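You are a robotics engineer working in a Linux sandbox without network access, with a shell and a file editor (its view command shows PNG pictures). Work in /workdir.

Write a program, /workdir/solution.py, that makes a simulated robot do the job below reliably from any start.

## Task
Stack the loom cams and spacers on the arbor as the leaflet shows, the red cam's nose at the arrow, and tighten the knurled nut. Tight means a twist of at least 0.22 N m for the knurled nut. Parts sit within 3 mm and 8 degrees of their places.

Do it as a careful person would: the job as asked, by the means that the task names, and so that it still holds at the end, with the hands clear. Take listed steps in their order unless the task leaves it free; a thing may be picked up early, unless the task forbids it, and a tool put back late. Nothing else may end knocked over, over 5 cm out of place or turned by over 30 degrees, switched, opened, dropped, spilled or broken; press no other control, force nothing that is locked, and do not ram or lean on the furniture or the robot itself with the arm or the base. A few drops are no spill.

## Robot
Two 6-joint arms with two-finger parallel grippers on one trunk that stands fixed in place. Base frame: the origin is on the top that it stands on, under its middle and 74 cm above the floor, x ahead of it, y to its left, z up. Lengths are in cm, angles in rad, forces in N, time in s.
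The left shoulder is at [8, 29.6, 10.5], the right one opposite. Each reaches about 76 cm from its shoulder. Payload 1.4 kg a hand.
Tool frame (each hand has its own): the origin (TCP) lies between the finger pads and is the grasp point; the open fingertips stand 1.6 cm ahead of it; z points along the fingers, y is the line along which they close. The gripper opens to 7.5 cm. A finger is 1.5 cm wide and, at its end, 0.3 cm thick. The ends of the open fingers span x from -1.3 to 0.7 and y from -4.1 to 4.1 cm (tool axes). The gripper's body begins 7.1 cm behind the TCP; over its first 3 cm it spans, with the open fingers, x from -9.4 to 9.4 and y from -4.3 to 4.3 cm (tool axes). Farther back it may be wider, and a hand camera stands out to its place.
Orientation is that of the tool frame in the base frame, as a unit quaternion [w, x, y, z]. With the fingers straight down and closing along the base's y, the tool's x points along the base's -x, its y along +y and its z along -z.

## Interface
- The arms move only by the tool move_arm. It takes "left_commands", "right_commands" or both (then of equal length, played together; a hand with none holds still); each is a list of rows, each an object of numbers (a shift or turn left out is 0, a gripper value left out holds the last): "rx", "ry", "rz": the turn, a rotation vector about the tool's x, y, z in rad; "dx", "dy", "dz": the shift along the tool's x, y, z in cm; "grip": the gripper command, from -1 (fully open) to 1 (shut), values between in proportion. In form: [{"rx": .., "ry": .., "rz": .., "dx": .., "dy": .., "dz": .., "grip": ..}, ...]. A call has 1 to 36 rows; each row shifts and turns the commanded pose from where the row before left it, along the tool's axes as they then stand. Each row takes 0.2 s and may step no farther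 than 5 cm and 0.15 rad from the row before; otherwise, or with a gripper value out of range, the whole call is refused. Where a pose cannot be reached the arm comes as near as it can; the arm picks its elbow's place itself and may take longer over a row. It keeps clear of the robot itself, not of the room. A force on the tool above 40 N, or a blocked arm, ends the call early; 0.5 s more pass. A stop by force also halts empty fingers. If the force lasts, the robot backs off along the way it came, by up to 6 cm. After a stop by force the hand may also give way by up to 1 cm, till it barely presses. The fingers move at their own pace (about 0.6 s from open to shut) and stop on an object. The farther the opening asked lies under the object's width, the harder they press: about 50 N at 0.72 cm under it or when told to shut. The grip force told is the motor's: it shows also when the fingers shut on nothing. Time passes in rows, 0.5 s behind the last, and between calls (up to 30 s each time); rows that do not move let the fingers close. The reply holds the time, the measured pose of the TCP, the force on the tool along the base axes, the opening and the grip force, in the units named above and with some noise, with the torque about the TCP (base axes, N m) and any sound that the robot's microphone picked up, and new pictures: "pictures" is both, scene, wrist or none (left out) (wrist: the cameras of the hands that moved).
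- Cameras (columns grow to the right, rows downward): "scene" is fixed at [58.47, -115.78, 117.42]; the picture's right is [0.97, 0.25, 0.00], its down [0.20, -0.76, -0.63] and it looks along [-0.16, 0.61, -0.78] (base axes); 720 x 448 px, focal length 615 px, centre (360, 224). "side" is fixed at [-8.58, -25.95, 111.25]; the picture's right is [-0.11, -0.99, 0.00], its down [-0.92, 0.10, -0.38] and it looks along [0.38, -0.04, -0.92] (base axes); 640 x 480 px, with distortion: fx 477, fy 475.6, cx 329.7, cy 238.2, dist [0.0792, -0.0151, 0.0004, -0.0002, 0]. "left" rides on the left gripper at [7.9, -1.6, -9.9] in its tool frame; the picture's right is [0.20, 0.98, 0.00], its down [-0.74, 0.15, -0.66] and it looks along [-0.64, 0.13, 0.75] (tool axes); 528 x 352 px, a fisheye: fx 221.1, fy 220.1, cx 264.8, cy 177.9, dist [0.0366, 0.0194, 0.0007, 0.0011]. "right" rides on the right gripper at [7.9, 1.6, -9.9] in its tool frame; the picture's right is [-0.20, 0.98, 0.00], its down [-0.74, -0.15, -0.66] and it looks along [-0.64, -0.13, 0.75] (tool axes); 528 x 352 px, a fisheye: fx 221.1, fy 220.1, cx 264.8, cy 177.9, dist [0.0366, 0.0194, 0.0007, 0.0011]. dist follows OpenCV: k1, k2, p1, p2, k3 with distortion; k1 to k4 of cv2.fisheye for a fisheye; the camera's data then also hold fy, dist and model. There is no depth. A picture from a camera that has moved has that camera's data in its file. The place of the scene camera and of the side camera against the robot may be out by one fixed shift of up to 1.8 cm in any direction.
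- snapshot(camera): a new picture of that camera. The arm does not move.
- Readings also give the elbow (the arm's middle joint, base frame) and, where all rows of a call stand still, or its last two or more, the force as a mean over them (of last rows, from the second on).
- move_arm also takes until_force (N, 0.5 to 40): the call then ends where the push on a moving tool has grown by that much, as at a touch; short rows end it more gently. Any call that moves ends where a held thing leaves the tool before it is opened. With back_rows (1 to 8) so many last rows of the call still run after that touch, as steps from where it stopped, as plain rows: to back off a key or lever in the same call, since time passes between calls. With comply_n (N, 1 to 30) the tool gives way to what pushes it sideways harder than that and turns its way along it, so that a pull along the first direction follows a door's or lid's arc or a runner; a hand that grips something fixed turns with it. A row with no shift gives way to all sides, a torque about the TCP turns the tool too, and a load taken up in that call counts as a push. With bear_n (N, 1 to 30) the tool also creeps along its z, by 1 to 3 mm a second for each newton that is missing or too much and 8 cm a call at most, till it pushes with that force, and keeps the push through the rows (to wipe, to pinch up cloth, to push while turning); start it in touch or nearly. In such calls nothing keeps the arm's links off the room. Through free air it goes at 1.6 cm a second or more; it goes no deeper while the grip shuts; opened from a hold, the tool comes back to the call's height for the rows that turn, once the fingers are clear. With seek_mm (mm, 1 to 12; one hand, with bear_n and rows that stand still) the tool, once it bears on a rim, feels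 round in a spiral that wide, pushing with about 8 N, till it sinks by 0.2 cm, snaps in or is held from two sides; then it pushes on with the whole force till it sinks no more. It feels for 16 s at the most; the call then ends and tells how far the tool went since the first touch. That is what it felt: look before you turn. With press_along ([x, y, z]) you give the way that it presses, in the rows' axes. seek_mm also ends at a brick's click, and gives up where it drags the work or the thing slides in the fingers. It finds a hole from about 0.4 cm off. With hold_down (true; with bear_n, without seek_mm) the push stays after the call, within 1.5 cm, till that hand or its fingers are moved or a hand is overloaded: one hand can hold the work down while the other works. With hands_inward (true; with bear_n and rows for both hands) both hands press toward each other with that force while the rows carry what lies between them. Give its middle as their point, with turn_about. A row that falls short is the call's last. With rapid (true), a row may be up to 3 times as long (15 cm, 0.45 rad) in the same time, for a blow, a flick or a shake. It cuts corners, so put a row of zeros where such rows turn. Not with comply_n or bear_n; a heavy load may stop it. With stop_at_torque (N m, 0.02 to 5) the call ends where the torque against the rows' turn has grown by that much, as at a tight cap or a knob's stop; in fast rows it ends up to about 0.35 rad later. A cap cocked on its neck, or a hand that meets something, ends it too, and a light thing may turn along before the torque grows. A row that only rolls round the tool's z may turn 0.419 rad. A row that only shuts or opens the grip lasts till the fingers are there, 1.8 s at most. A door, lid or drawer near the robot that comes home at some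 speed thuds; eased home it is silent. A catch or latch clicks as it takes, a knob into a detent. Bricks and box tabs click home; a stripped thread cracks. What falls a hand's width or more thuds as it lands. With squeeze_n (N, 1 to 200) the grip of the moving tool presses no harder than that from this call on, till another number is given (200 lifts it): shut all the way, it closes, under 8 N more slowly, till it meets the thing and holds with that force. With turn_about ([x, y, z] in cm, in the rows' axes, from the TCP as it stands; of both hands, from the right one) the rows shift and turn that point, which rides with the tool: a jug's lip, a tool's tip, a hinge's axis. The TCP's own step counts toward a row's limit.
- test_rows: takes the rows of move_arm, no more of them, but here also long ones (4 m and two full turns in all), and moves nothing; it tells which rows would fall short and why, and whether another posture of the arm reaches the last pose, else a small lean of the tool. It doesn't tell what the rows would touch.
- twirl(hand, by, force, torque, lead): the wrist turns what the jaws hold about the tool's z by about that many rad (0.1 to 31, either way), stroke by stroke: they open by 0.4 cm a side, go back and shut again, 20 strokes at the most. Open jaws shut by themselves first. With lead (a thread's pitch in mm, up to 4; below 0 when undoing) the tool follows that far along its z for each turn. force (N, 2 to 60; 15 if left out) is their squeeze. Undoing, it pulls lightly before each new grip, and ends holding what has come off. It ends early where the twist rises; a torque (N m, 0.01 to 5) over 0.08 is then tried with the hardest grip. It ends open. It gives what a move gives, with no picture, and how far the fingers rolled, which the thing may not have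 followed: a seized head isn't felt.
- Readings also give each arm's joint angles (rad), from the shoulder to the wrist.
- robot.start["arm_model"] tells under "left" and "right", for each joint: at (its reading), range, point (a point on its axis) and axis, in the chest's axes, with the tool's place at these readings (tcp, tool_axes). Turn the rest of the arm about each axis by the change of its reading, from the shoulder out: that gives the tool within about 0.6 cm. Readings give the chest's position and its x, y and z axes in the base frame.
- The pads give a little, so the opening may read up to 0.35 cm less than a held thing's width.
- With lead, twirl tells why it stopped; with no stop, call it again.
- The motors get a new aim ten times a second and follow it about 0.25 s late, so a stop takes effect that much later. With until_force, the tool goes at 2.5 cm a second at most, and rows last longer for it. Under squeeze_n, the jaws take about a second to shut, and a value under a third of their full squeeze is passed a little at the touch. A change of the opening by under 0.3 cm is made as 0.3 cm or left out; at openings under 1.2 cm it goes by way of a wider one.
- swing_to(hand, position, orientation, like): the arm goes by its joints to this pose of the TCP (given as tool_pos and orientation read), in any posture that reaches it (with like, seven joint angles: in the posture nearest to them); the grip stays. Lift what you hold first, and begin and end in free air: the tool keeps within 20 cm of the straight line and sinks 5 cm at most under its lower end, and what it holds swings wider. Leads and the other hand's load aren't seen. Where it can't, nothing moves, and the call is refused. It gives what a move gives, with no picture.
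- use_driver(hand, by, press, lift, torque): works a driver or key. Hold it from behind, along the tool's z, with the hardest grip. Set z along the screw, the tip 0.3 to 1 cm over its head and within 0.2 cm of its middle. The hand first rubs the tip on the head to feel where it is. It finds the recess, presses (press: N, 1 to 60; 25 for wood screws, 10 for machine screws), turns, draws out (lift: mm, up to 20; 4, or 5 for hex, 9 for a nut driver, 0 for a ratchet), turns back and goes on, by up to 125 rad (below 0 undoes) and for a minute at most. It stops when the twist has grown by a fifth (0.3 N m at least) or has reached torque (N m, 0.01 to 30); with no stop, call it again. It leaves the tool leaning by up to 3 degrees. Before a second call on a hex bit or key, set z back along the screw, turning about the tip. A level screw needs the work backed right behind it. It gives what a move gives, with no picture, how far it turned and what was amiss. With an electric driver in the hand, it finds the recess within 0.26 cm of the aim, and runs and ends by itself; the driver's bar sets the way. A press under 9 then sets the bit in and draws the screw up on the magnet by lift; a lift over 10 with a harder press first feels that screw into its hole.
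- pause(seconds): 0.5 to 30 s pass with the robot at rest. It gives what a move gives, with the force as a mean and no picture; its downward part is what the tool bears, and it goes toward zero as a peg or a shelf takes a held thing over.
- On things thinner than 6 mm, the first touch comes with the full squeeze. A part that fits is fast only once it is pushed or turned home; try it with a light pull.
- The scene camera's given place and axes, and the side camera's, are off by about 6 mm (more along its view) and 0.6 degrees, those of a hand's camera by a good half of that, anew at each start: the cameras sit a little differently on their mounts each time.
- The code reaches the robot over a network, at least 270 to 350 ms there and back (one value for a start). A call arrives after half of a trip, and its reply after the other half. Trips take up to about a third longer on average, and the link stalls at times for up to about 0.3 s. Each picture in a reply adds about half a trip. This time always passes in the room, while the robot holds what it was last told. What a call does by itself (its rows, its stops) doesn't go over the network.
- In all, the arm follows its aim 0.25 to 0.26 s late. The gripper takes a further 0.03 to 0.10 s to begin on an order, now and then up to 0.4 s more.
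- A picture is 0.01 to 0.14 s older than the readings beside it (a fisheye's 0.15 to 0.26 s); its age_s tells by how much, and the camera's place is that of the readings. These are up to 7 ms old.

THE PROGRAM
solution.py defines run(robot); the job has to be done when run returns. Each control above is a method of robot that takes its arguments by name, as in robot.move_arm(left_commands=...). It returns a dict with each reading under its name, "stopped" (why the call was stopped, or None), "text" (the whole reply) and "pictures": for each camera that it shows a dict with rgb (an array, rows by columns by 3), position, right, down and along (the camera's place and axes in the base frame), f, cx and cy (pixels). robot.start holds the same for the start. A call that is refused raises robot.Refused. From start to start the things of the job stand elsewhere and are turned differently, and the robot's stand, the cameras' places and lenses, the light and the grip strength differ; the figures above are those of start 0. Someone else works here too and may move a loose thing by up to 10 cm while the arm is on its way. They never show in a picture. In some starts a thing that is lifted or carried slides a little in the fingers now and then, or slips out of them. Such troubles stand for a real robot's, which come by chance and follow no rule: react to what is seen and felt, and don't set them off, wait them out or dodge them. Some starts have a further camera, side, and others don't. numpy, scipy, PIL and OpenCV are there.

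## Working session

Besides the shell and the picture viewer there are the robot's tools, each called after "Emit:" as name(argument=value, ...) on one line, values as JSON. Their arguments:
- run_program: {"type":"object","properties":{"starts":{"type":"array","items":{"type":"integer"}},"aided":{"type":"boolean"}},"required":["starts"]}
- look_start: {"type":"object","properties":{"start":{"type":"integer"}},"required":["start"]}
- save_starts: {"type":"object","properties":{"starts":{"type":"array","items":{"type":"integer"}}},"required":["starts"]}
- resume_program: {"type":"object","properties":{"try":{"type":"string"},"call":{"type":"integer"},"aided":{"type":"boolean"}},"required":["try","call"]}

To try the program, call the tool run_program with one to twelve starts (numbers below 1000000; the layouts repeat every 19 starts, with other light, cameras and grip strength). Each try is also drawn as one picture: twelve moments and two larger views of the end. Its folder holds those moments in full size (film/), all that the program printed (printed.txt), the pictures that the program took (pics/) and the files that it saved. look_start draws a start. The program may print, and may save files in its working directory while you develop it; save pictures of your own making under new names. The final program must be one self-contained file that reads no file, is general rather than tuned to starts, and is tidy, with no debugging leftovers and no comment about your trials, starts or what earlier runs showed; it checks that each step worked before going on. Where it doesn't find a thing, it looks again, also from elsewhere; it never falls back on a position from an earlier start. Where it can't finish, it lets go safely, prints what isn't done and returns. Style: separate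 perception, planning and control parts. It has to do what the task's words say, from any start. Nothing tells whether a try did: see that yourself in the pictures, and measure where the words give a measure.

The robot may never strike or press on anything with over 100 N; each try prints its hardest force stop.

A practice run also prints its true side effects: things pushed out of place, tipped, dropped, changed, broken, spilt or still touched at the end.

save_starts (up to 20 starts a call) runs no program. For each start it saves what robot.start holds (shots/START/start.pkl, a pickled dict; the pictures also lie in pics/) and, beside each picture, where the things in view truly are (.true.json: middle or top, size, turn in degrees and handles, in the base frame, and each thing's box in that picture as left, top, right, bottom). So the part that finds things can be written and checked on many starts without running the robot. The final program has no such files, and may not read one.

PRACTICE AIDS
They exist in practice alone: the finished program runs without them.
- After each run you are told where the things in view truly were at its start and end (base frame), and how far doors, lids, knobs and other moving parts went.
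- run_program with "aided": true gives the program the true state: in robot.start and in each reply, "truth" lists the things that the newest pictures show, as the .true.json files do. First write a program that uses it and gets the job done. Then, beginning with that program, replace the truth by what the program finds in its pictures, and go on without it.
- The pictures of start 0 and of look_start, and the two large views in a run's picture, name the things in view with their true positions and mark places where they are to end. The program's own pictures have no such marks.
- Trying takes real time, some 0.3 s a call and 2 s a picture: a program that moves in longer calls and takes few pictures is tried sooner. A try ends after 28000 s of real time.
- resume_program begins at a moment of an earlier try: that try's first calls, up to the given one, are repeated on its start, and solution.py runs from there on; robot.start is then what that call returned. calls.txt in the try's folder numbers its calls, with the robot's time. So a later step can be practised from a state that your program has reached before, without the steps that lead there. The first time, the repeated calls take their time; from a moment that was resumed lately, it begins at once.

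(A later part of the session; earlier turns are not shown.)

```bash
cd /workdir; sed -n 420,440p dev/src/b_see.py; cat dev/src/c_kin.py
```

```text
    resting_height gives NaN for places where no part can lie.  Parts of the fallen kind may lie any way up.
    """
    top, found = TopView(view, centre, half_size, 1.2, 0.2), []
    doubt = doubts(0.6, 0.6, 0.25, 0.02, 0.02, 0.3) if view.on_hand else doubts(0.6, 0.6, 1e-3, 1e-4, 1e-4, 0.3)
    for kind in KINDS:
        scores = likeness(top, kind)
        for cell, place in itertools.islice(places_of(view, top, top.peaks(scores, 0.15, 1.5), kind.height, resting_height), 6):
            guess = place @ flat_pose(0, 0, nose_direction(top, kind, cell) if kind.is_cam else 0)
            close = view.on_hand and length(place[:3, 3] - view.eye) < CLOSE_RANGE
            seen_as, fit = kind, fit_outline(view, OUTLINES[kind], guess, doubt, 0.6 * view.pixels_per_cm(place[:3, 3]))
            if close and kind is fallen:
                seen_as, fit = fit_fallen(view, kind, fit, guess, doubt)
            found.append(Part(seen_as, fit.pose, min(scores[cell], 1) * fit.support * fit.in_sight ** 0.5, close))
    if fallen and view.on_hand:
        found += find_standing(view, top, fallen, resting_height)
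    kept = []
    for part in sorted(found, key=lambda part: -part.certainty * (1.5 if part.kind.is_cam else 1)):
        if part.certainty > 0.2 and not any(part.overlaps(other) for other in kept):
            kept.append(part)
    return kept

# ======================================================================================================================
# PLANNING
# ======================================================================================================================

class Kinematics:
    """Closed-form model of one arm.

    Its six angles are: the arm's bearing, the upper arm's lean, the bend of the elbow, the bend of the wrist, the
    wrist's side lean and the tool's roll.  They differ from the joint readings only by sign and offset.
    """
    JOINTS = [0, 1, 3, 4, 5, 6]

    def __init__(self, start, hand):
        model, chest = start["arm_model"][hand], np.array(start["chest position"])
        points, axes = np.array(model["point"])[self.JOINTS] + chest, np.array(model["axis"])[self.JOINTS]
        tool = make_pose(Rotation.from_matrix(np.array(model["tool_axes"]).T).as_matrix(), model["tcp"] + chest)
        wrist = points[5] + axes[5] * ((points[4] - points[5]) @ axes[5])
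        self.side = 1 if hand == "left" else -1
        self.base = np.r_[points[0, :2], points[1, 2]]
        self.shoulder_offset = length(points[1] - self.base)
        self.links = length(np.diff([points[1], points[2], points[3], wrist], axis=0))
        self.wrist_in_tool = transform(inverse(tool), wrist)
        reference = self.angles(tool)
        self.signs = np.sign((self.jacobian(reference)[3:].T * axes).sum(1))
        self.offsets = reference - self.signs * np.array(model["at"])[self.JOINTS]
        self.limits = np.sort(self.offsets + self.signs * np.array(model["range"])[self.JOINTS].T, axis=0)
        self.limits[int(self.side < 0), 0] = -1.9 * self.side  # farther inward the arm would meet the trunk

    def from_readings(self, readings):
        return self.offsets + self.signs * np.array(readings)[self.JOINTS]

    def skeleton(self, angles):
        """Shoulder, elbow, wrist bend and wrist centre, and the tool's pose."""
        angles = np.asarray(angles, float)
        out, leans = bearing(angles[..., :1]), np.cumsum(angles[..., 1:4], -1)[..., None]
        links = self.links[:, None] * (np.sin(leans) * out + np.cos(leans) * (0, 0, 1))
        points = self.base + np.cumsum(np.concatenate([self.shoulder_offset * out, links], -2), -2)
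        rotation = turn(2, angles[..., 0]) @ turn(1, leans[..., 2, 0]) @ turn(0, angles[..., 4]) @ turn(2, angles[..., 5])
        return points, make_pose(rotation, points[..., 3, :] - rotation @ self.wrist_in_tool)

    def tool(self, angles):
        return self.skeleton(angles)[1]

    def angles(self, tool):
        """The elbow-up angles for tool poses; NaN where the arm is too short."""
        wrist = tool[..., :3, :3] @ self.wrist_in_tool + tool[..., :3, 3] - self.base
        azimuth = np.arctan2(wrist[..., 1], wrist[..., 0])
        local = turn(2, -azimuth) @ tool[..., :3, :3]
        lean = np.arctan2(local[..., 0, 2], local[..., 2, 2]) % (2 * np.pi)
        upper, fore, hand = self.links
        out = length(wrist[..., :2]) - self.shoulder_offset - hand * np.sin(lean)
        up = wrist[..., 2] - hand * np.cos(lean)
        with np.errstate(invalid="ignore"):
            elbow = np.arccos((out ** 2 + up ** 2 - upper ** 2 - fore ** 2) / (2 * upper * fore))
        shoulder = np.arctan2(out, up) - np.arctan2(fore * np.sin(elbow), upper + fore * np.cos(elbow))
        return np.stack([azimuth, shoulder, elbow, lean - shoulder - elbow, -np.arcsin(local[..., 1, 2]),
                         np.arctan2(local[..., 1, 0], local[..., 1, 1])], -1)

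    def jacobian(self, angles):
        """The tool's twist (rows) for a change of each angle (columns)."""
        angles = np.asarray(angles, float)[..., None, :]
        return np.swapaxes(twist_between(self.tool(angles), self.tool(angles + 1e-4 * np.eye(6))), -1, -2) / 1e-4

    def leeway(self, angles):
        """How far the nearest joint is from its end; negative out of reach."""
        room = np.minimum(angles - self.limits[0], self.limits[1] - angles)
        room[..., 2] = np.minimum(room[..., 2], (angles[..., 2] - 0.12) / 2)
        return np.nan_to_num(room, nan=-1.0).min(-1)


class ArmModel:
    """One arm as it really stands, for given readings of its angles: its calibration and the room that it takes."""
    FINGER = np.array([(0.35, 1.3, 0.3), (-0.3, 1.2, 0.3), (0.3, 0.3, 0.45), (-0.9, 0.2, 0.45), (0.2, -1.4, 0.7),
                       (-0.8, -1.4, 0.7), (-1.8, -1.5, 0.7), (0.1, -3.6, 1.1), (-1.5, -3.6, 1.1), (-3.0, -3.7, 1.1),
                       (-0.3, -6.2, 1.6), (-3, -6.4, 1.6), (-5.6, -7.2, 1.6), (-8, -7.2, 1.6)])
    PALM = np.array([(x, y, -8.6, 1.6) for x in (-7.9, -4.6, -1.3) for y in (-3, 0, 3)]
                    + [(-4.5, 0, -12, 3.2), (-4.5, 0, -16, 3.6)])
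    CAMERA = np.array([(8.5, -1.7, -10.6, 1.8), (5.5, -1.3, -11.7, 0.9), (3, -0.9, -12.5, 0.9), (0.5, -0.5, -13.3, 0.9)])
    FOOT_BOX = prism(rectangle(-4.1, 4.1, -10.9, 10.9), 7)  # the robot keeps its hands out of this box round each foot
    MIDDLE = np.array([0, 0.3, 1.5, 1.3, 0, 0])

    def __init__(self, start, hand):
        self.hand, self.nominal = hand, Kinematics(start, hand)
        self.mount = inverse(read_pose(start, hand)) @ View.told_pose(start["pictures"][hand])
        self.errors = np.zeros((4, 6))  # each joint's lasting offset, passing offset and gain, and the tool's twist
        own, other = (self.nominal.base * (1, side, 0) for side in (1, -1))
        self.foot = Solid(prism(arc(4.2, pieces=16), 7) + own)
        self.barred = [Solid(self.FOOT_BOX + own), Solid(self.FOOT_BOX + other), Solid(prism(arc(8.4, pieces=16), 13) + other)]
        self.refusals = []  # angles at which the robot would not go on, for fear of its own body

    def true_angles(self, angles, errors):
        return angles + errors[..., 0, :] + errors[..., 1, :] + errors[..., 2, :] * (angles - self.MIDDLE)

    def tool(self, angles, errors=None):
        errors = self.errors if errors is None else errors
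        return self.nominal.tool(self.true_angles(angles, errors)) @ displaced(np.eye(4), errors[..., 3, :])

    def angles(self, tool):
        lasting, passing, gain, twist = self.errors
        true = self.nominal.angles(tool @ inverse(displaced(np.eye(4), twist)))
        return self.MIDDLE + (true - lasting - passing - self.MIDDLE) / (1 + gain)

    def hand_spheres(self, opening):
        x, z, radius = self.FINGER.T
        fingers = [np.c_[x, side * (opening / 2 + 0.9 * radius), z, radius] for side in (1, -1)]
        return np.vstack(fingers + [self.PALM, self.CAMERA * (1, self.nominal.side, 1, 1)])

    def joints(self, angles):
        """Shoulder, elbow, wrist bend, wrist centre, and the motor that stands out from the wrist."""
        points = self.nominal.skeleton(self.true_angles(angles, self.errors))[0]
        outward = np.cross(points[..., 3, :] - points[..., 2, :], bearing(angles[..., 0] + np.pi / 2))
        return np.concatenate([points, points[..., 3:, :] + 0.62 * outward[..., None, :]], -2)

    def solids(self, angles, opening):
        """The arm as an obstacle for the other one, and as the cameras see it."""
        shoulder, elbow, bend, wrist, motor = self.joints(angles)
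        finger = np.array([(-0.6, 0, 1.3), (0.7, 0, 1.6), (0.7, 0.3, 1.6), (-0.6, 0.3, 1.3), (-5.6, 0, -6), (1.3, 0, -6),
                           (1.3, 2, -5.6), (-5.6, 2, -6)]) + (0, opening / 2, 0)
        hand = [finger, finger * (1, -1, 1), prism(rectangle(-9.6, 0.6, -5.5, 5.5, -10.2), 3.9),
                rod((-4.4, 0, -11), (-4.4, 0, -17), 3.4), rod((-1, 0, -13.6), (8.2, -1.7 * self.nominal.side, -10.6), 1.6)]
        links = [rod(shoulder, elbow, 4.3), rod(elbow, bend, 5.5), rod(bend, motor, 4.2)]
        return [self.foot] + [Solid(corners) for corners in links + [transform(self.tool(angles), part) for part in hand]]

    def clearance(self, angles, spheres, obstacles):
        """For rows of angles: how near (up to 5 cm) the arm and the spheres on its tool come to obstacles or to it."""
        joints = self.joints(angles)
        shoulder, elbow = joints[:, :1], joints[:, 1:2]
        on_tool = transform(self.tool(angles), spheres[:, :3])
        along = np.clip(((on_tool - shoulder) * (elbow - shoulder)).sum(-1) / self.nominal.links[0] ** 2, 0, 1)
        own = np.min([length(on_tool - shoulder - along[..., None] * (elbow - shoulder)) - 4.5]
                     + [solid.distance(on_tool) for solid in self.barred], 0)
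        nearest = np.minimum((own - spheres[:, 3]).min(1), 5)
        on_arm = [joints[:, i] + share * (joints[:, i + 1] - joints[:, i]) for i in (0, 1) for share in (0.4, 0.6, 0.8, 1)]
        centres = np.concatenate([on_tool, np.stack(on_arm + [joints[:, 4]], 1)], 1)
        radii = np.r_[spheres[:, 3], [4.5] * 8, 3.8]
        low, high = (centres - radii[:, None]).min(1) - 5, (centres + radii[:, None]).max(1) + 5
        for solid in obstacles:
            near = ((low < solid.high) & (high > solid.low)).all(1)
            nearest[near] = np.minimum(nearest[near], (solid.distance(centres[near]) - radii).min(1))
        return nearest

    def refusal_costs(self, angles):
        return sum(4 * np.exp(-(length((angles - refused) * JOINT_SWEEP) / 12) ** 2) for refused in self.refusals)


class Calibration:
    """A Kalman filter for the plate's place and the errors of both arms, fed by the hands' pictures of the plate."""
    ARM_SPREADS = np.array([np.array([1.0, 1.5, 1.5, 2.3, 1.8, 1.8]) * DEG, [0.2 * DEG] * 6, [0.012] * 6,
                            [0.3, 0.3, 0.3, 0.01, 0.01, 0.01]])

    def __init__(self, world, models):
        self.world, self.models, self.last_angles = world, models, {}
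        self.covariance = doubts(1.5, 1.5, 1.5 * DEG, *np.tile(self.ARM_SPREADS.ravel(), 2))

    @staticmethod
    def states(model):
        return 3 + 24 * HANDS.index(model.hand) + np.arange(24)

    def forget(self, model, angles):
        """The passing offsets fade as the arm moves."""
        way = length((angles - self.last_angles.get(model.hand, angles)) * JOINT_SWEEP)
        kept, passing = 0.8 * np.exp(-way / 15), self.states(model)[6:12]
        self.last_angles[model.hand] = angles
        model.errors[1] *= kept
        self.covariance[passing] *= kept
        self.covariance[:, passing] *= kept
        self.covariance[passing, passing] += (1 - kept ** 2) * self.ARM_SPREADS[1] ** 2

    def slopes(self, model, angles):
        """How the plate would seem to move, as a twist in its own axes, for a change of each state."""
        plate, nudged = self.world.plate, model.errors + 1e-4 * np.eye(24).reshape(24, 4, 6)
        seeming = inverse(plate) @ model.tool(angles) @ inverse(model.tool(angles, nudged)) @ plate
        slopes = np.zeros((6, len(self.covariance)))
        slopes[[0, 1, 5], [0, 1, 2]] = 1
        slopes[:, self.states(model)] = twist_between(np.eye(4), seeming).T / 1e-4
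        return slopes

    def update(self, model, angles, view):
        """Learns from a picture taken at these angles; tells whether it showed the plate."""
        world, slopes = self.world, self.slopes(model, angles)
        if length(view.eye - world.plate[:3, 3]) > 55:
            return False
        doubt = slopes @ self.covariance @ slopes.T
        spread = np.sqrt(doubt[0, 0] + doubt[1, 1])
        fit = fit_outline(view.behind(world.arbor(0.25)[2:]), PLATE_OUTLINE, world.plate, doubt,
                          (0.3 + 1.5 * min(spread, 0.7)) * view.pixels_per_cm(world.plate[:3, 3]))
        if fit.in_sight > 0.2 and fit.support < 0.75:
            fit = find_plate(view) or fit
        if fit.in_sight < 0.2 or fit.support < 0.5:
            return False
        view = view.behind(World(fit.pose, stack=world.stack).arbor(0.25)[2:])
        fit = fit_outline(view, PLATE_OUTLINE + ARBOR_OUTLINE, world.plate, doubt, 4, fit.pose)
        if fit.support < 0.7:
            return False
        gain = self.covariance @ slopes.T @ np.linalg.inv(doubt)
        change = gain @ twist_between(np.eye(4), inverse(world.plate) @ fit.pose)
        self.covariance -= gain @ (doubt - fit.covariance) @ gain.T
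        world.move(world.plate @ flat_pose(*change[:3]) @ inverse(world.plate))
        for each in self.models:
            each.errors += change[self.states(each)].reshape(4, 6)
        return True


def part_solid(kind, pose, inset=0.0):
    return Solid(transform(pose, prism(rim(kind, inset, inset)[::2], kind.height - 2 * inset)))


@dataclass
class World:
    """What is known of the bench."""
    plate: np.ndarray = None
    leaflet: np.ndarray = None
    parts: list = field(default_factory=list)
    stack: list = field(default_factory=list)

    TABLE = Solid(prism(rectangle(-150, 150, -150, 150, -50), 50))
    MAST = [Solid(prism(arc(5.3, centre=(0.5, 0), pieces=16), 4.6)), Solid(prism(arc(3.9, centre=(0.3, 0), pieces=12), 10)),
            Solid(rod((0.5, 0, 10), (-15.5, 0, 55), 2.6)), Solid(rod((-15.5, 0, 55), (-15.5, 0, 90), 2.6))]

    def move(self, correction):
        self.plate = correction @ self.plate
        self.leaflet = None if self.leaflet is None else correction @ self.leaflet
        for part in self.parts:
            part.pose = correction @ part.pose

    def note(self, found, view):
        """Takes in the parts that a view showed, and forgets those that a hand's camera should have shown."""
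        def in_plain_sight(part):
            ray = view.eye - part.pose[:3, 3]
            return (view.on_hand and length(ray) < min(CLOSE_RANGE, 1.7 * ray[2])
                    and view.sees(transform(part.pose, arc(1.5, part.kind.height, pieces=6))).all())

        self.parts = [part for part in self.parts if not in_plain_sight(part)]
        for new in found:
            rivals = [old for old in self.parts if old.overlaps(new) or old.kind is new.kind and gap(old.pose, new.pose) < 3.2]
            if all(new.trust > old.trust for old in rivals):
                self.parts = [old for old in self.parts if old not in rivals] + [new]

    def likeliest(self, kind, near=None):
        """The part of this kind to go for; with near, only one that was clearly seen there from close by."""
        parts = [part for part in self.parts if part.kind is kind]
        if near is not None:
            parts = [part for part in parts if part.seen_closely and part.certainty > 0.35 and gap(part.pose, near) < 5]
        return max(parts, key=lambda part: min(part.certainty, 0.5) - gap(part.pose, self.plate) / 500, default=None)

    def leaflet_solid(self):
        """The leaflet, or all the room in which it may stand as long as it is not found."""
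        width, depth = LEAFLET_HALF
        ridge = rectangle(-width, width, LEAFLET_HEIGHT * np.tan(LEAFLET_LEAN) - depth, depth, LEAFLET_HEIGHT)
        wedge = np.vstack([rectangle(-width, width, -depth, depth), ridge])
        places = [self.leaflet] if self.leaflet is not None else [self.plate @ flat_pose(x, 26) for x in (-16, 16)]
        return Solid(np.vstack([transform(place, wedge) for place in places]))

    def obstacles(self, without=None):
        """All that stands on the table, with the wall and the room over the benches to either side."""
        if self.plate is None:
            return list(self.MAST)
        x, y = PLATE_HALF
        boxes = (prism(rectangle(-x, x, -y, y), PLATE_TOP + 0.2), prism(rectangle(-150, 150, 44, 60), 40),
                 prism(rectangle(-150, -70, -34, 48), 27), prism(rectangle(70, 150, -34, 48), 27))
        loose = [part_solid(part.kind, part.pose) for part in self.parts if part is not without and part.certainty > 0.35]
        return self.MAST + [Solid(transform(self.plate, box)) for box in boxes] + [self.leaflet_solid()] + self.arbor() + loose

    def arbor(self, inset=0.0):
        """Flange, hub, shank, stud and what is stacked on them, each made smaller all round by the inset."""
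        if self.plate is None:
            return []
        half = SHANK_HALF - inset
        pieces = (prism(arc(2.7, PLATE_TOP, pieces=12), 0.6), prism(arc(1.7, 2, pieces=12), HUB_TOP - 2),
                  prism(rectangle(-half, half, -half, half, HUB_TOP), SHANK_TOP - HUB_TOP - 2 * inset),
                  prism(arc(0.5 - inset, SHANK_TOP - 1, pieces=8), STUD_TOP - SHANK_TOP + 1 - 2 * inset))
        return ([Solid(transform(self.plate, corners)) for corners in pieces]
                + [part_solid(kind, self.place(step), inset / 2) for step, kind in enumerate(self.stack)])

    def place(self, step, z=None):
        """The pose of a step's part on the arbor: seated, or with its underside at the given height."""
        seat = HUB_TOP + sum(kind.height for kind, _ in STEPS[:step])
        return self.plate @ flat_pose(0, 0, STEPS[step][1], seat if z is None else z)

    def resting_height(self, point):
        """The height of what a part would lie on there; NaN off the bench, under the leaflet and at the arbor."""
        x, y, _ = transform(inverse(self.plate), point)
        under_leaflet = self.leaflet is not None and (abs(transform(inverse(self.leaflet), point)[:2]) < LEAFLET_HALF).all()
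        if abs(x) > 62 or not -33 < y < 45 or under_leaflet or np.hypot(x, y) < 3.5:
            return np.nan
        return PLATE_TOP if abs(x) < PLATE_HALF[0] and abs(y) < PLATE_HALF[1] else 0.0
```

```bash
cd /workdir; cat dev/src/d_plan.py dev/src/e_ctl.py
```

```text
LEEWAY = 0.045  # what a joint keeps in hand for its play
JOINT_SWEEP = np.array([40, 35, 30, 22, 18, 12])  # about how far the hand moves for a rad of each joint


def hand_down(yaw, pitch):
    """Fingers down with the camera behind the bearing yaw, then pitched: above zero the camera rises."""
    return turn(2, yaw) @ np.diag([-1.0, 1, -1]) @ turn(1, pitch)


def leaned(model, poses, tool_in_pose, most):
    """Angles for the tool at poses @ tool_in_pose, and by how much each pose has to lean for the wrist to get there."""
    leans = np.linspace(0, most, 9)
    sideways = np.cross(poses[..., :3, 3] - model.nominal.base, (0, 0, 1))
    turns = np.multiply.outer(leans, sideways / length(sideways)[..., None])
    angles = model.angles(displaced(poses, np.concatenate([0 * turns, turns], -1)) @ tool_in_pose)
    leeway = model.nominal.leeway(angles)
    best = np.minimum(leeway, LEEWAY).argmax(0)
    return np.take_along_axis(angles, best[None, ..., None], 0)[0], leans[best]


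def part_spheres(kind, in_tool):
    """Spheres round a held part, in the tool's frame."""
    radius = kind.height / 2 + 0.1
    centres = rim(kind, kind.height / 2, radius - 0.1)[::4]
    return np.c_[transform(in_tool, centres), np.full(len(centres), radius)]


def plan_path(model, start, goal, spheres, obstacles, rng, margin=2.0):
    """Corners of a path in joint space that keeps the margin, save near ends that are closer than that themselves."""
    end_rooms = model.clearance(np.array([start, goal]), spheres, obstacles)
    if not end_rooms[1] > 0:
        raise Trouble(f"there is no room for the {model.hand} arm where it should go")

    def clear(angles):
        needed = [room - 0.15 + 0.15 * length((angles - end) * JOINT_SWEEP) for room, end in zip(end_rooms, (start, goal))]
        return model.clearance(angles, spheres, obstacles) > np.minimum(np.minimum(*needed), margin)

    def joined(a, b):
        return clear(np.linspace(a, b, 2 + int(length((b - a) * JOINT_SWEEP) / 1.0))).all()

    if joined(start, goal):
        return np.array([start, goal])
    exits = model.angles(np.array([shifted(model.tool(end), step) for end in (start, goal)
                                   for step in rng.normal(0, 3, (25, 3)) + (0, 0, 4)]))
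    for scatter in (0.25, 0.45, 0.8):
        share = rng.uniform(-0.1, 1.1, (600, 1)).clip(0, 1)
        nodes = start + share * (goal - start) + scatter * rng.normal(0, (0.7, 1, 1, 1, 0.3, 1), (600, 6))
        nodes = np.vstack([exits, nodes])
        nodes = nodes[model.nominal.leeway(nodes) > LEEWAY]
        nodes = np.vstack([start, goal, nodes[clear(nodes)][:130]])
        costs, tested = length((nodes[:, None] - nodes) * JOINT_SWEEP) + 6, set()
        for _ in range(500):
            before, route = dijkstra(costs, indices=1, return_predecessors=True)[1], [0]
            if before[0] < 0:
                break
            while route[-1] != 1:
                route.append(before[route[-1]])
            for a, b in zip(route, route[1:]):
                if (a, b) not in tested and not joined(nodes[a], nodes[b]):
                    costs[a, b] = costs[b, a] = np.inf
                    break
                tested.add((a, b))
            else:
                return nodes[route]
    raise Trouble(f"there is no free way for the {model.hand} arm")


def plan_look(model, now, target, distance, spheres, obstacles, rng):
    """A cost and angles at which a hand's camera has a free, steep view of the target; None if there are none."""
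    count = 1500
    rotations = hand_down(rng.uniform(-np.pi, np.pi, count), rng.uniform(-50, 25, count) * DEG)
    aside, stretch = rng.uniform(12, 26, count) * DEG, rng.uniform(1, 1.5, count)
    sight = np.c_[-np.sin(aside), np.full(count, 0.1 * model.nominal.side), np.cos(aside)]
    in_tool = model.mount[:3, 3] + sight * (distance * stretch)[:, None]
    tools = make_pose(rotations, target - np.einsum("nij,nj->ni", rotations, in_tool))
    angles, eyes = model.angles(tools), (tools @ model.mount)[:, :3, 3]
    slant = np.arccos((eyes - target)[:, 2] / length(eyes - target))
    costs = 4 * slant ** 2 + 2 * (stretch - 1) + length((angles - now) * JOINT_SWEEP) / 60 + model.refusal_costs(angles)
    usable = np.flatnonzero(model.nominal.leeway(angles) > 2 * LEEWAY)
    usable = usable[model.clearance(angles[usable], spheres, obstacles) > 2.5]
    spots = target + arc(2.0, pieces=6)
    for i in usable[np.argsort(costs[usable])]:
        if not any(solid.hides(eyes[i], spots, 0).any() for solid in obstacles if solid.distance(spots).min() > 0):
            return costs[i], angles[i]
    return None


def drawn_in(model, azimuths):
    """Angles at which the hand stands near the arm's foot, well above the table."""
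    positions = model.nominal.base * (1, 1, 0) + 25 * bearing(azimuths) + (0, 0, 22)
    return model.nominal.angles(make_pose(hand_down(azimuths, -25 * DEG), positions))


def plan_rest(model, now, spheres, obstacles, plate):
    """Angles at which an arm stands drawn in and turned away from the plate."""
    azimuths = np.arange(-100, 101, 10) * DEG
    angles = drawn_in(model, azimuths)
    costs = abs(azimuths - now[0]) - np.minimum(gap(model.tool(angles), plate), 45) / 3
    return angles[(costs - 5 * model.clearance(angles, spheres, obstacles)).argmin()]


@dataclass
class Grasp:
    """A way to take a part: the arm, the tool's pose in the part's frame, and how far the fingers open."""
    model: ArmModel
    pose: np.ndarray
    opening: float


class GraspPlanner:
    """Chooses how to take a step's part so that it can go on the arbor, if need be by way of another spot."""
    PITCHES = np.array([0, 12, -12, 24, -24, -33, -42]) * DEG
    READY = 4.5  # how far above a grasp the fingers begin their descent
    DETOUR = 4.0  # the cost of setting a part down and taking it anew

    def __init__(self, world, step, obstacles):
        """obstacles lists, for each arm's model, all that is in its way but the table and the part itself."""
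        self.world, self.step, self.kind, self.obstacles = world, step, STEPS[step][0], obstacles
        yaws = np.add.outer((0, 180), (0, -16, 16)).ravel() if self.kind.is_cam else np.arange(0, 360, 15)
        self.yaws, self.pitches = (grid.ravel() for grid in np.meshgrid(yaws * DEG, self.PITCHES))
        rotations = hand_down(self.yaws, self.pitches)
        lowest = (rotations @ np.array([(0.7, 0, FINGERTIP), (-0.6, 0, FINGERTIP - 0.2)]).T)[:, 2].min(1)
        self.poses = make_pose(rotations, -(rotations @ (0.05, 0, 0.85)) * (1, 1, 0) + np.outer(0.15 - lowest, (0, 0, 1)))
        self.arbor_costs = {model: self.costs_at_arbor(model, self.poses) for model in obstacles}
        if not self.kind.is_cam:
            self.arbor_costs = {model: np.repeat(costs.reshape(-1, len(yaws)).min(1), len(yaws))
                                for model, costs in self.arbor_costs.items()}

    @staticmethod
    def posture_costs(model, angles):
        """Fine work is hard near a joint's end and with the elbow nearly straight."""
        leeway = model.nominal.leeway(angles)
        costs = np.clip(1 - leeway / 0.25, 0, 1) ** 2 + (np.clip(60 * DEG - angles[:, 2], 0, 1) / (20 * DEG)) ** 2
        return np.where(leeway > LEEWAY - 0.01, costs + model.refusal_costs(angles), np.inf)

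    def room(self, model, angles, opening, wanted):
        room = np.zeros(len(angles))
        room[wanted] = model.clearance(angles[wanted], model.hand_spheres(opening), self.obstacles[model])
        return room

    def costs_at_arbor(self, model, poses):
        """The cost of putting the part on the arbor with the tool at each of these poses in its frame."""
        world, pitches = self.world, np.arcsin(poses[:, 2, 0])
        costs = (pitches / np.where(pitches < 0, 12 * DEG, 20 * DEG)) ** 2
        if self.kind is NUT:
            costs[abs(pitches) > 5 * DEG] = np.inf
        for z in (STUD_TOP + 2, STUD_TOP + 0.4, SHANK_TOP):
            angles, leans = leaned(model, np.tile(world.place(self.step, z), (len(poses), 1, 1)), poses, lean_allowed(z))
            costs += (leans / lean_allowed(z)) ** 2 + self.posture_costs(model, angles) / 3
        angles = model.angles(world.place(self.step) @ poses)
        costs += self.posture_costs(model, angles) / 3
        return costs + 0.7 * (self.room(model, angles, FULL_OPENING, np.isfinite(costs)) < 0.1)

    def costs_on_table(self, model, part_pose, wanted):
        """For each wanted grasp, the cost of using it on the part lying at this pose, and the opening to use."""
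        tools, width = part_pose @ self.poses, 2 * self.kind.radius
        low, high = model.angles(tools), model.angles(raised(tools, self.READY))
        costs = (self.pitches / (22 * DEG)) ** 2 + self.posture_costs(model, low) + self.posture_costs(model, high) / 2
        wanted = wanted & np.isfinite(costs)
        rooms = [np.minimum(self.room(model, low, width + spare, wanted), self.room(model, high, width + spare, wanted) - 0.4)
                 for spare in (2.0, 1.0)]
        wide, narrow = (np.where(room > 0.15, 3 * np.clip(1 - room / 1.8, 0, 1) ** 2, np.inf) for room in rooms)
        return costs + np.minimum(wide, narrow + 0.8), width + np.where(wide < narrow + 0.8, 2.0, 1.0)

    def direct(self, part_pose):
        """The cost of the best grasp that takes the part from this pose to the arbor, and that grasp."""
        options = []
        for model, at_arbor in self.arbor_costs.items():
            costs, openings = self.costs_on_table(model, part_pose, np.isfinite(at_arbor))
            i = (costs + at_arbor).argmin()
            options.append((costs[i] + at_arbor[i], Grasp(model, self.poses[i], openings[i])))
        return min(options, key=lambda option: option[0])

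    def free_spots(self, rng, count):
        """Poses in which the part would lie free on the bench, not far from the arbor."""
        spots = self.world.plate @ make_pose(turn(2, rng.uniform(-np.pi, np.pi, 8 * count)),
                                             rng.uniform((-32, -26, 0), (32, 20, 0), (8 * count, 3)))
        outlines = transform(spots, rim(self.kind, 0.5))
        room = np.min([solid.distance(outlines).min(1) for solids in self.obstacles.values() for solid in solids], 0)
        return spots[room > 2.5][:count]

    def choose(self, part_pose, rng):
        """A grasp (None if there is none), and the pose in which to set the part down on the way, if it has to be."""
        least, grasp = self.direct(part_pose)
        by_way_of = None
        if least > self.DETOUR + 1:
            taking = {model: self.costs_on_table(model, part_pose, True) for model in self.obstacles}
            for spot in self.free_spots(rng, 120):
                onward = self.DETOUR + self.direct(spot)[0] + gap(spot, part_pose) / 60
                for model, (costs, openings) in taking.items():
                    if onward + costs.min() < least:
                        costs = onward + costs + self.costs_on_table(model, spot, np.isfinite(costs))[0] / 2
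                        i = costs.argmin()
                        if costs[i] < least:
                            least, grasp, by_way_of = costs[i], Grasp(model, self.poses[i], openings[i]), spot
        self.cost = least
        return grasp if np.isfinite(least) else None, by_way_of

    def plan_drag(self, part_pose):
        """For a part that lies too close to something: where shut fingers go on it, and the shift that frees it."""
        solids, options = sum(self.obstacles.values(), []), []
        presses = raised(self.poses, self.kind.height - 0.15)
        for shift in np.vstack([distance * bearing(np.arange(0, 360, 20) * DEG) for distance in (4, 7)]):
            outlines = transform(part_pose, rim(self.kind, 0.5)) + np.linspace(0, shift, 8)[:, None]
            rooms = np.min([solid.distance(outlines).min(1) for solid in solids], 0)
            if rooms.min() < min(rooms[0], 0.5) - 0.05:
                continue
            taking = min(self.costs_on_table(model, shifted(part_pose, shift), True)[0].min() for model in self.obstacles)
            for model in self.obstacles:
                costs = taking + length(shift) / 3 - min(rooms[-1], 3) + (self.pitches / (15 * DEG)) ** 2
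                for offset in ((0, 0, self.READY), (0, 0, 0), shift):
                    angles = model.angles(shifted(part_pose @ presses, offset))
                    costs = costs + self.posture_costs(model, angles)
                    costs = costs + np.where(self.room(model, angles, 0, np.isfinite(costs)) > 0.5, 0, np.inf)
                options.append((costs.min(), Grasp(model, presses[costs.argmin()], 0), shift))
        cost, press, shift = min(options, key=lambda option: option[0], default=(np.inf, None, None))
        if not np.isfinite(cost):
            raise Trouble(f"no hand can get at the {self.kind.name} where it lies")
        return press, shift


def lean_allowed(z):
    """How far a part may lean with its underside at this height on or over the arbor."""
    return np.interp(z, (SHANK_TOP, STUD_TOP + 0.4, STUD_TOP + 2), (2 * DEG, 10 * DEG, 22 * DEG))


# ======================================================================================================================
# CONTROL
# ======================================================================================================================

class Arm:
    """Drives one soft arm.

    Friction holds each joint anywhere within some play about its command.  The rows take up that play whenever a
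    joint turns back, and what error is left is read and made good by further calls.
    """

    def __init__(self, robot, hand):
        self.robot, self.hand, self.model = robot, hand, ArmModel(robot.start, hand)
        self.play = np.array([0.006, 0.017, 0.013, 0.010, 0.012, 0.012])
        self.slack = np.zeros(6)  # where in its play each joint's command stands, from -1 to 1
        self.load = None  # the held Part, with its pose in the tool's frame
        self.rest = None  # the angles at which it is out of the way
        self.read(robot.start)
        self.aim = self.angles

    def read(self, reply):
        self.angles = self.model.nominal.from_readings(reply[f"{self.hand}_joint angles"])
        self.opening, self.squeeze = reply[f"{self.hand}_gripper_width"], reply[f"{self.hand}_gripper_force"]
        self.torque = reply[f"{self.hand}_ft_torque"][2]
        return reply

    @property
    def tool(self):
        return self.model.tool(self.angles)

    def spheres(self):
        held = [part_spheres(self.load.kind, self.load.pose)] if self.load else []
        return np.vstack([self.model.hand_spheres(self.opening)] + held)

    def solids(self):
        return self.model.solids(self.angles, self.opening)

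    def load_solids(self):
        return [part_solid(self.load.kind, self.tool @ self.load.pose)] if self.load else []

    def send(self, rows, **options):
        return self.read(self.robot.move_arm(**{f"{self.hand}_commands": rows}, **options))

    def rows(self, path):
        """The rows that lead from the aim through a path of angles, and the slack at their end."""
        slack, commands = self.slack, [self.aim + self.play * self.slack]
        for before, angles in zip([self.aim, *path], path):
            slack = np.clip(slack + (angles - before) / 0.001, -1, 1)
            command = angles + self.play * slack
            step = twist_between(*self.model.nominal.tool([commands[-1], command]))
            count = 1 + int(max(length(step[:3]) / 4.5, length(step[3:]) / 0.14))
            commands += list(np.linspace(commands[-1], command, count + 1)[1:])
        poses = self.model.nominal.tool(commands)
        steps = twist_between(np.eye(4), inverse(poses[:-1]) @ poses[1:])
        return [dict(zip(("dx", "dy", "dz", "rx", "ry", "rz"), map(float, step))) for step in steps], slack

    def follow(self, path):
        """Plays a path of angles, one a row, and waits for the arm to come to rest."""
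        rows, slack = self.rows([*path, path[-1]])
        for first in range(0, len(rows), 36):
            reply = self.send(rows[first:first + 36])
            if reply["stopped"] or "out of reach" in reply["text"]:
                self.aim, self.slack = self.angles, np.zeros(6)
                self.model.refusals += [] if reply["stopped"] else [self.angles]
                raise Trouble(f"the {self.hand} arm stopped short: {reply['stopped'] or 'out of reach'}")
        self.aim, self.slack = path[-1], slack

    def swing(self, corners, pace=2.6):
        """The path from the aim by way of corners in joint space, easing into and out of each leg."""
        legs = []
        for a, b in zip([self.aim, *corners], corners):
            count = 1 + int(max(length((b - a) * JOINT_SWEEP) / pace, abs(b - a).sum() / 0.09) + 1.5 * min(1, abs(b - a).max() / 0.1))
            ramp = np.minimum(np.minimum(np.arange(count), np.arange(count)[::-1]) + 1, 2.5).cumsum()
            legs.append(a + np.outer(ramp / ramp[-1], b - a))
        return np.vstack(legs)

    def line(self, tool, pace=0.6):
        """The path from the aim straight to a pose of the tool."""
        start = self.model.tool(self.aim)
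        twist = twist_between(start, tool)
        count = 1 + int(max(length(twist[:3]) / pace, length(twist[3:]) / 0.06))
        return self.within_reach(self.model.angles(displaced(start, np.outer(np.arange(1, count + 1) / count, twist))))

    def within_reach(self, angles):
        if np.isnan(angles).any() or self.model.nominal.leeway(angles).min() < -0.03:
            raise Trouble(f"the {self.hand} arm cannot reach where it should")
        low, high = self.model.nominal.limits
        return np.clip(angles, low + 0.03, high - 0.03)

    def reach(self, tool, tolerance=0.15, calls=4, pace=0.6):
        """Goes straight to a pose in free air, and corrects till the readings agree with it."""
        goal = self.within_reach(self.model.angles(tool))
        for _ in range(calls):
            miss = twist_between(self.tool, self.model.tool(goal))
            if length(miss[:3]) < tolerance and length(miss[3:]) < tolerance / 6:
                return
            self.aim, before, slack = self.angles, self.angles, self.slack
            self.follow(self.line(self.model.tool(goal), pace))
            self.learn_play(goal - before, self.angles - before, self.slack - slack)

    def push(self, tool, pace=0.3):
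        """Goes straight towards a pose where something may be in the way; returns by how much it stays above it."""
        self.follow(self.line(tool, pace))
        return self.tool[2, 3] - self.model.tool(self.aim)[2, 3]

    def learn_play(self, asked, made, slack_change):
        moved, turned_back = made * np.sign(asked) > 0.001, (abs(slack_change) > 1.5) & (abs(asked) < 0.08)
        self.play = np.clip(self.play + 0.15 * turned_back * np.sign(asked) * (asked - made), 0.002, 0.03)
        self.slack = self.slack * np.where(~moved & (abs(asked) > 0.002), 0.75, 1)

    def set_opening(self, opening):
        self.send([{"grip": float(np.clip(1 - 2 * opening / FULL_OPENING, -1, 1))}, {"dx": 0.0}])

    def holds(self, kind):
        return -0.45 < self.opening - 2 * kind.radius < 0.3 and self.squeeze > 8
```

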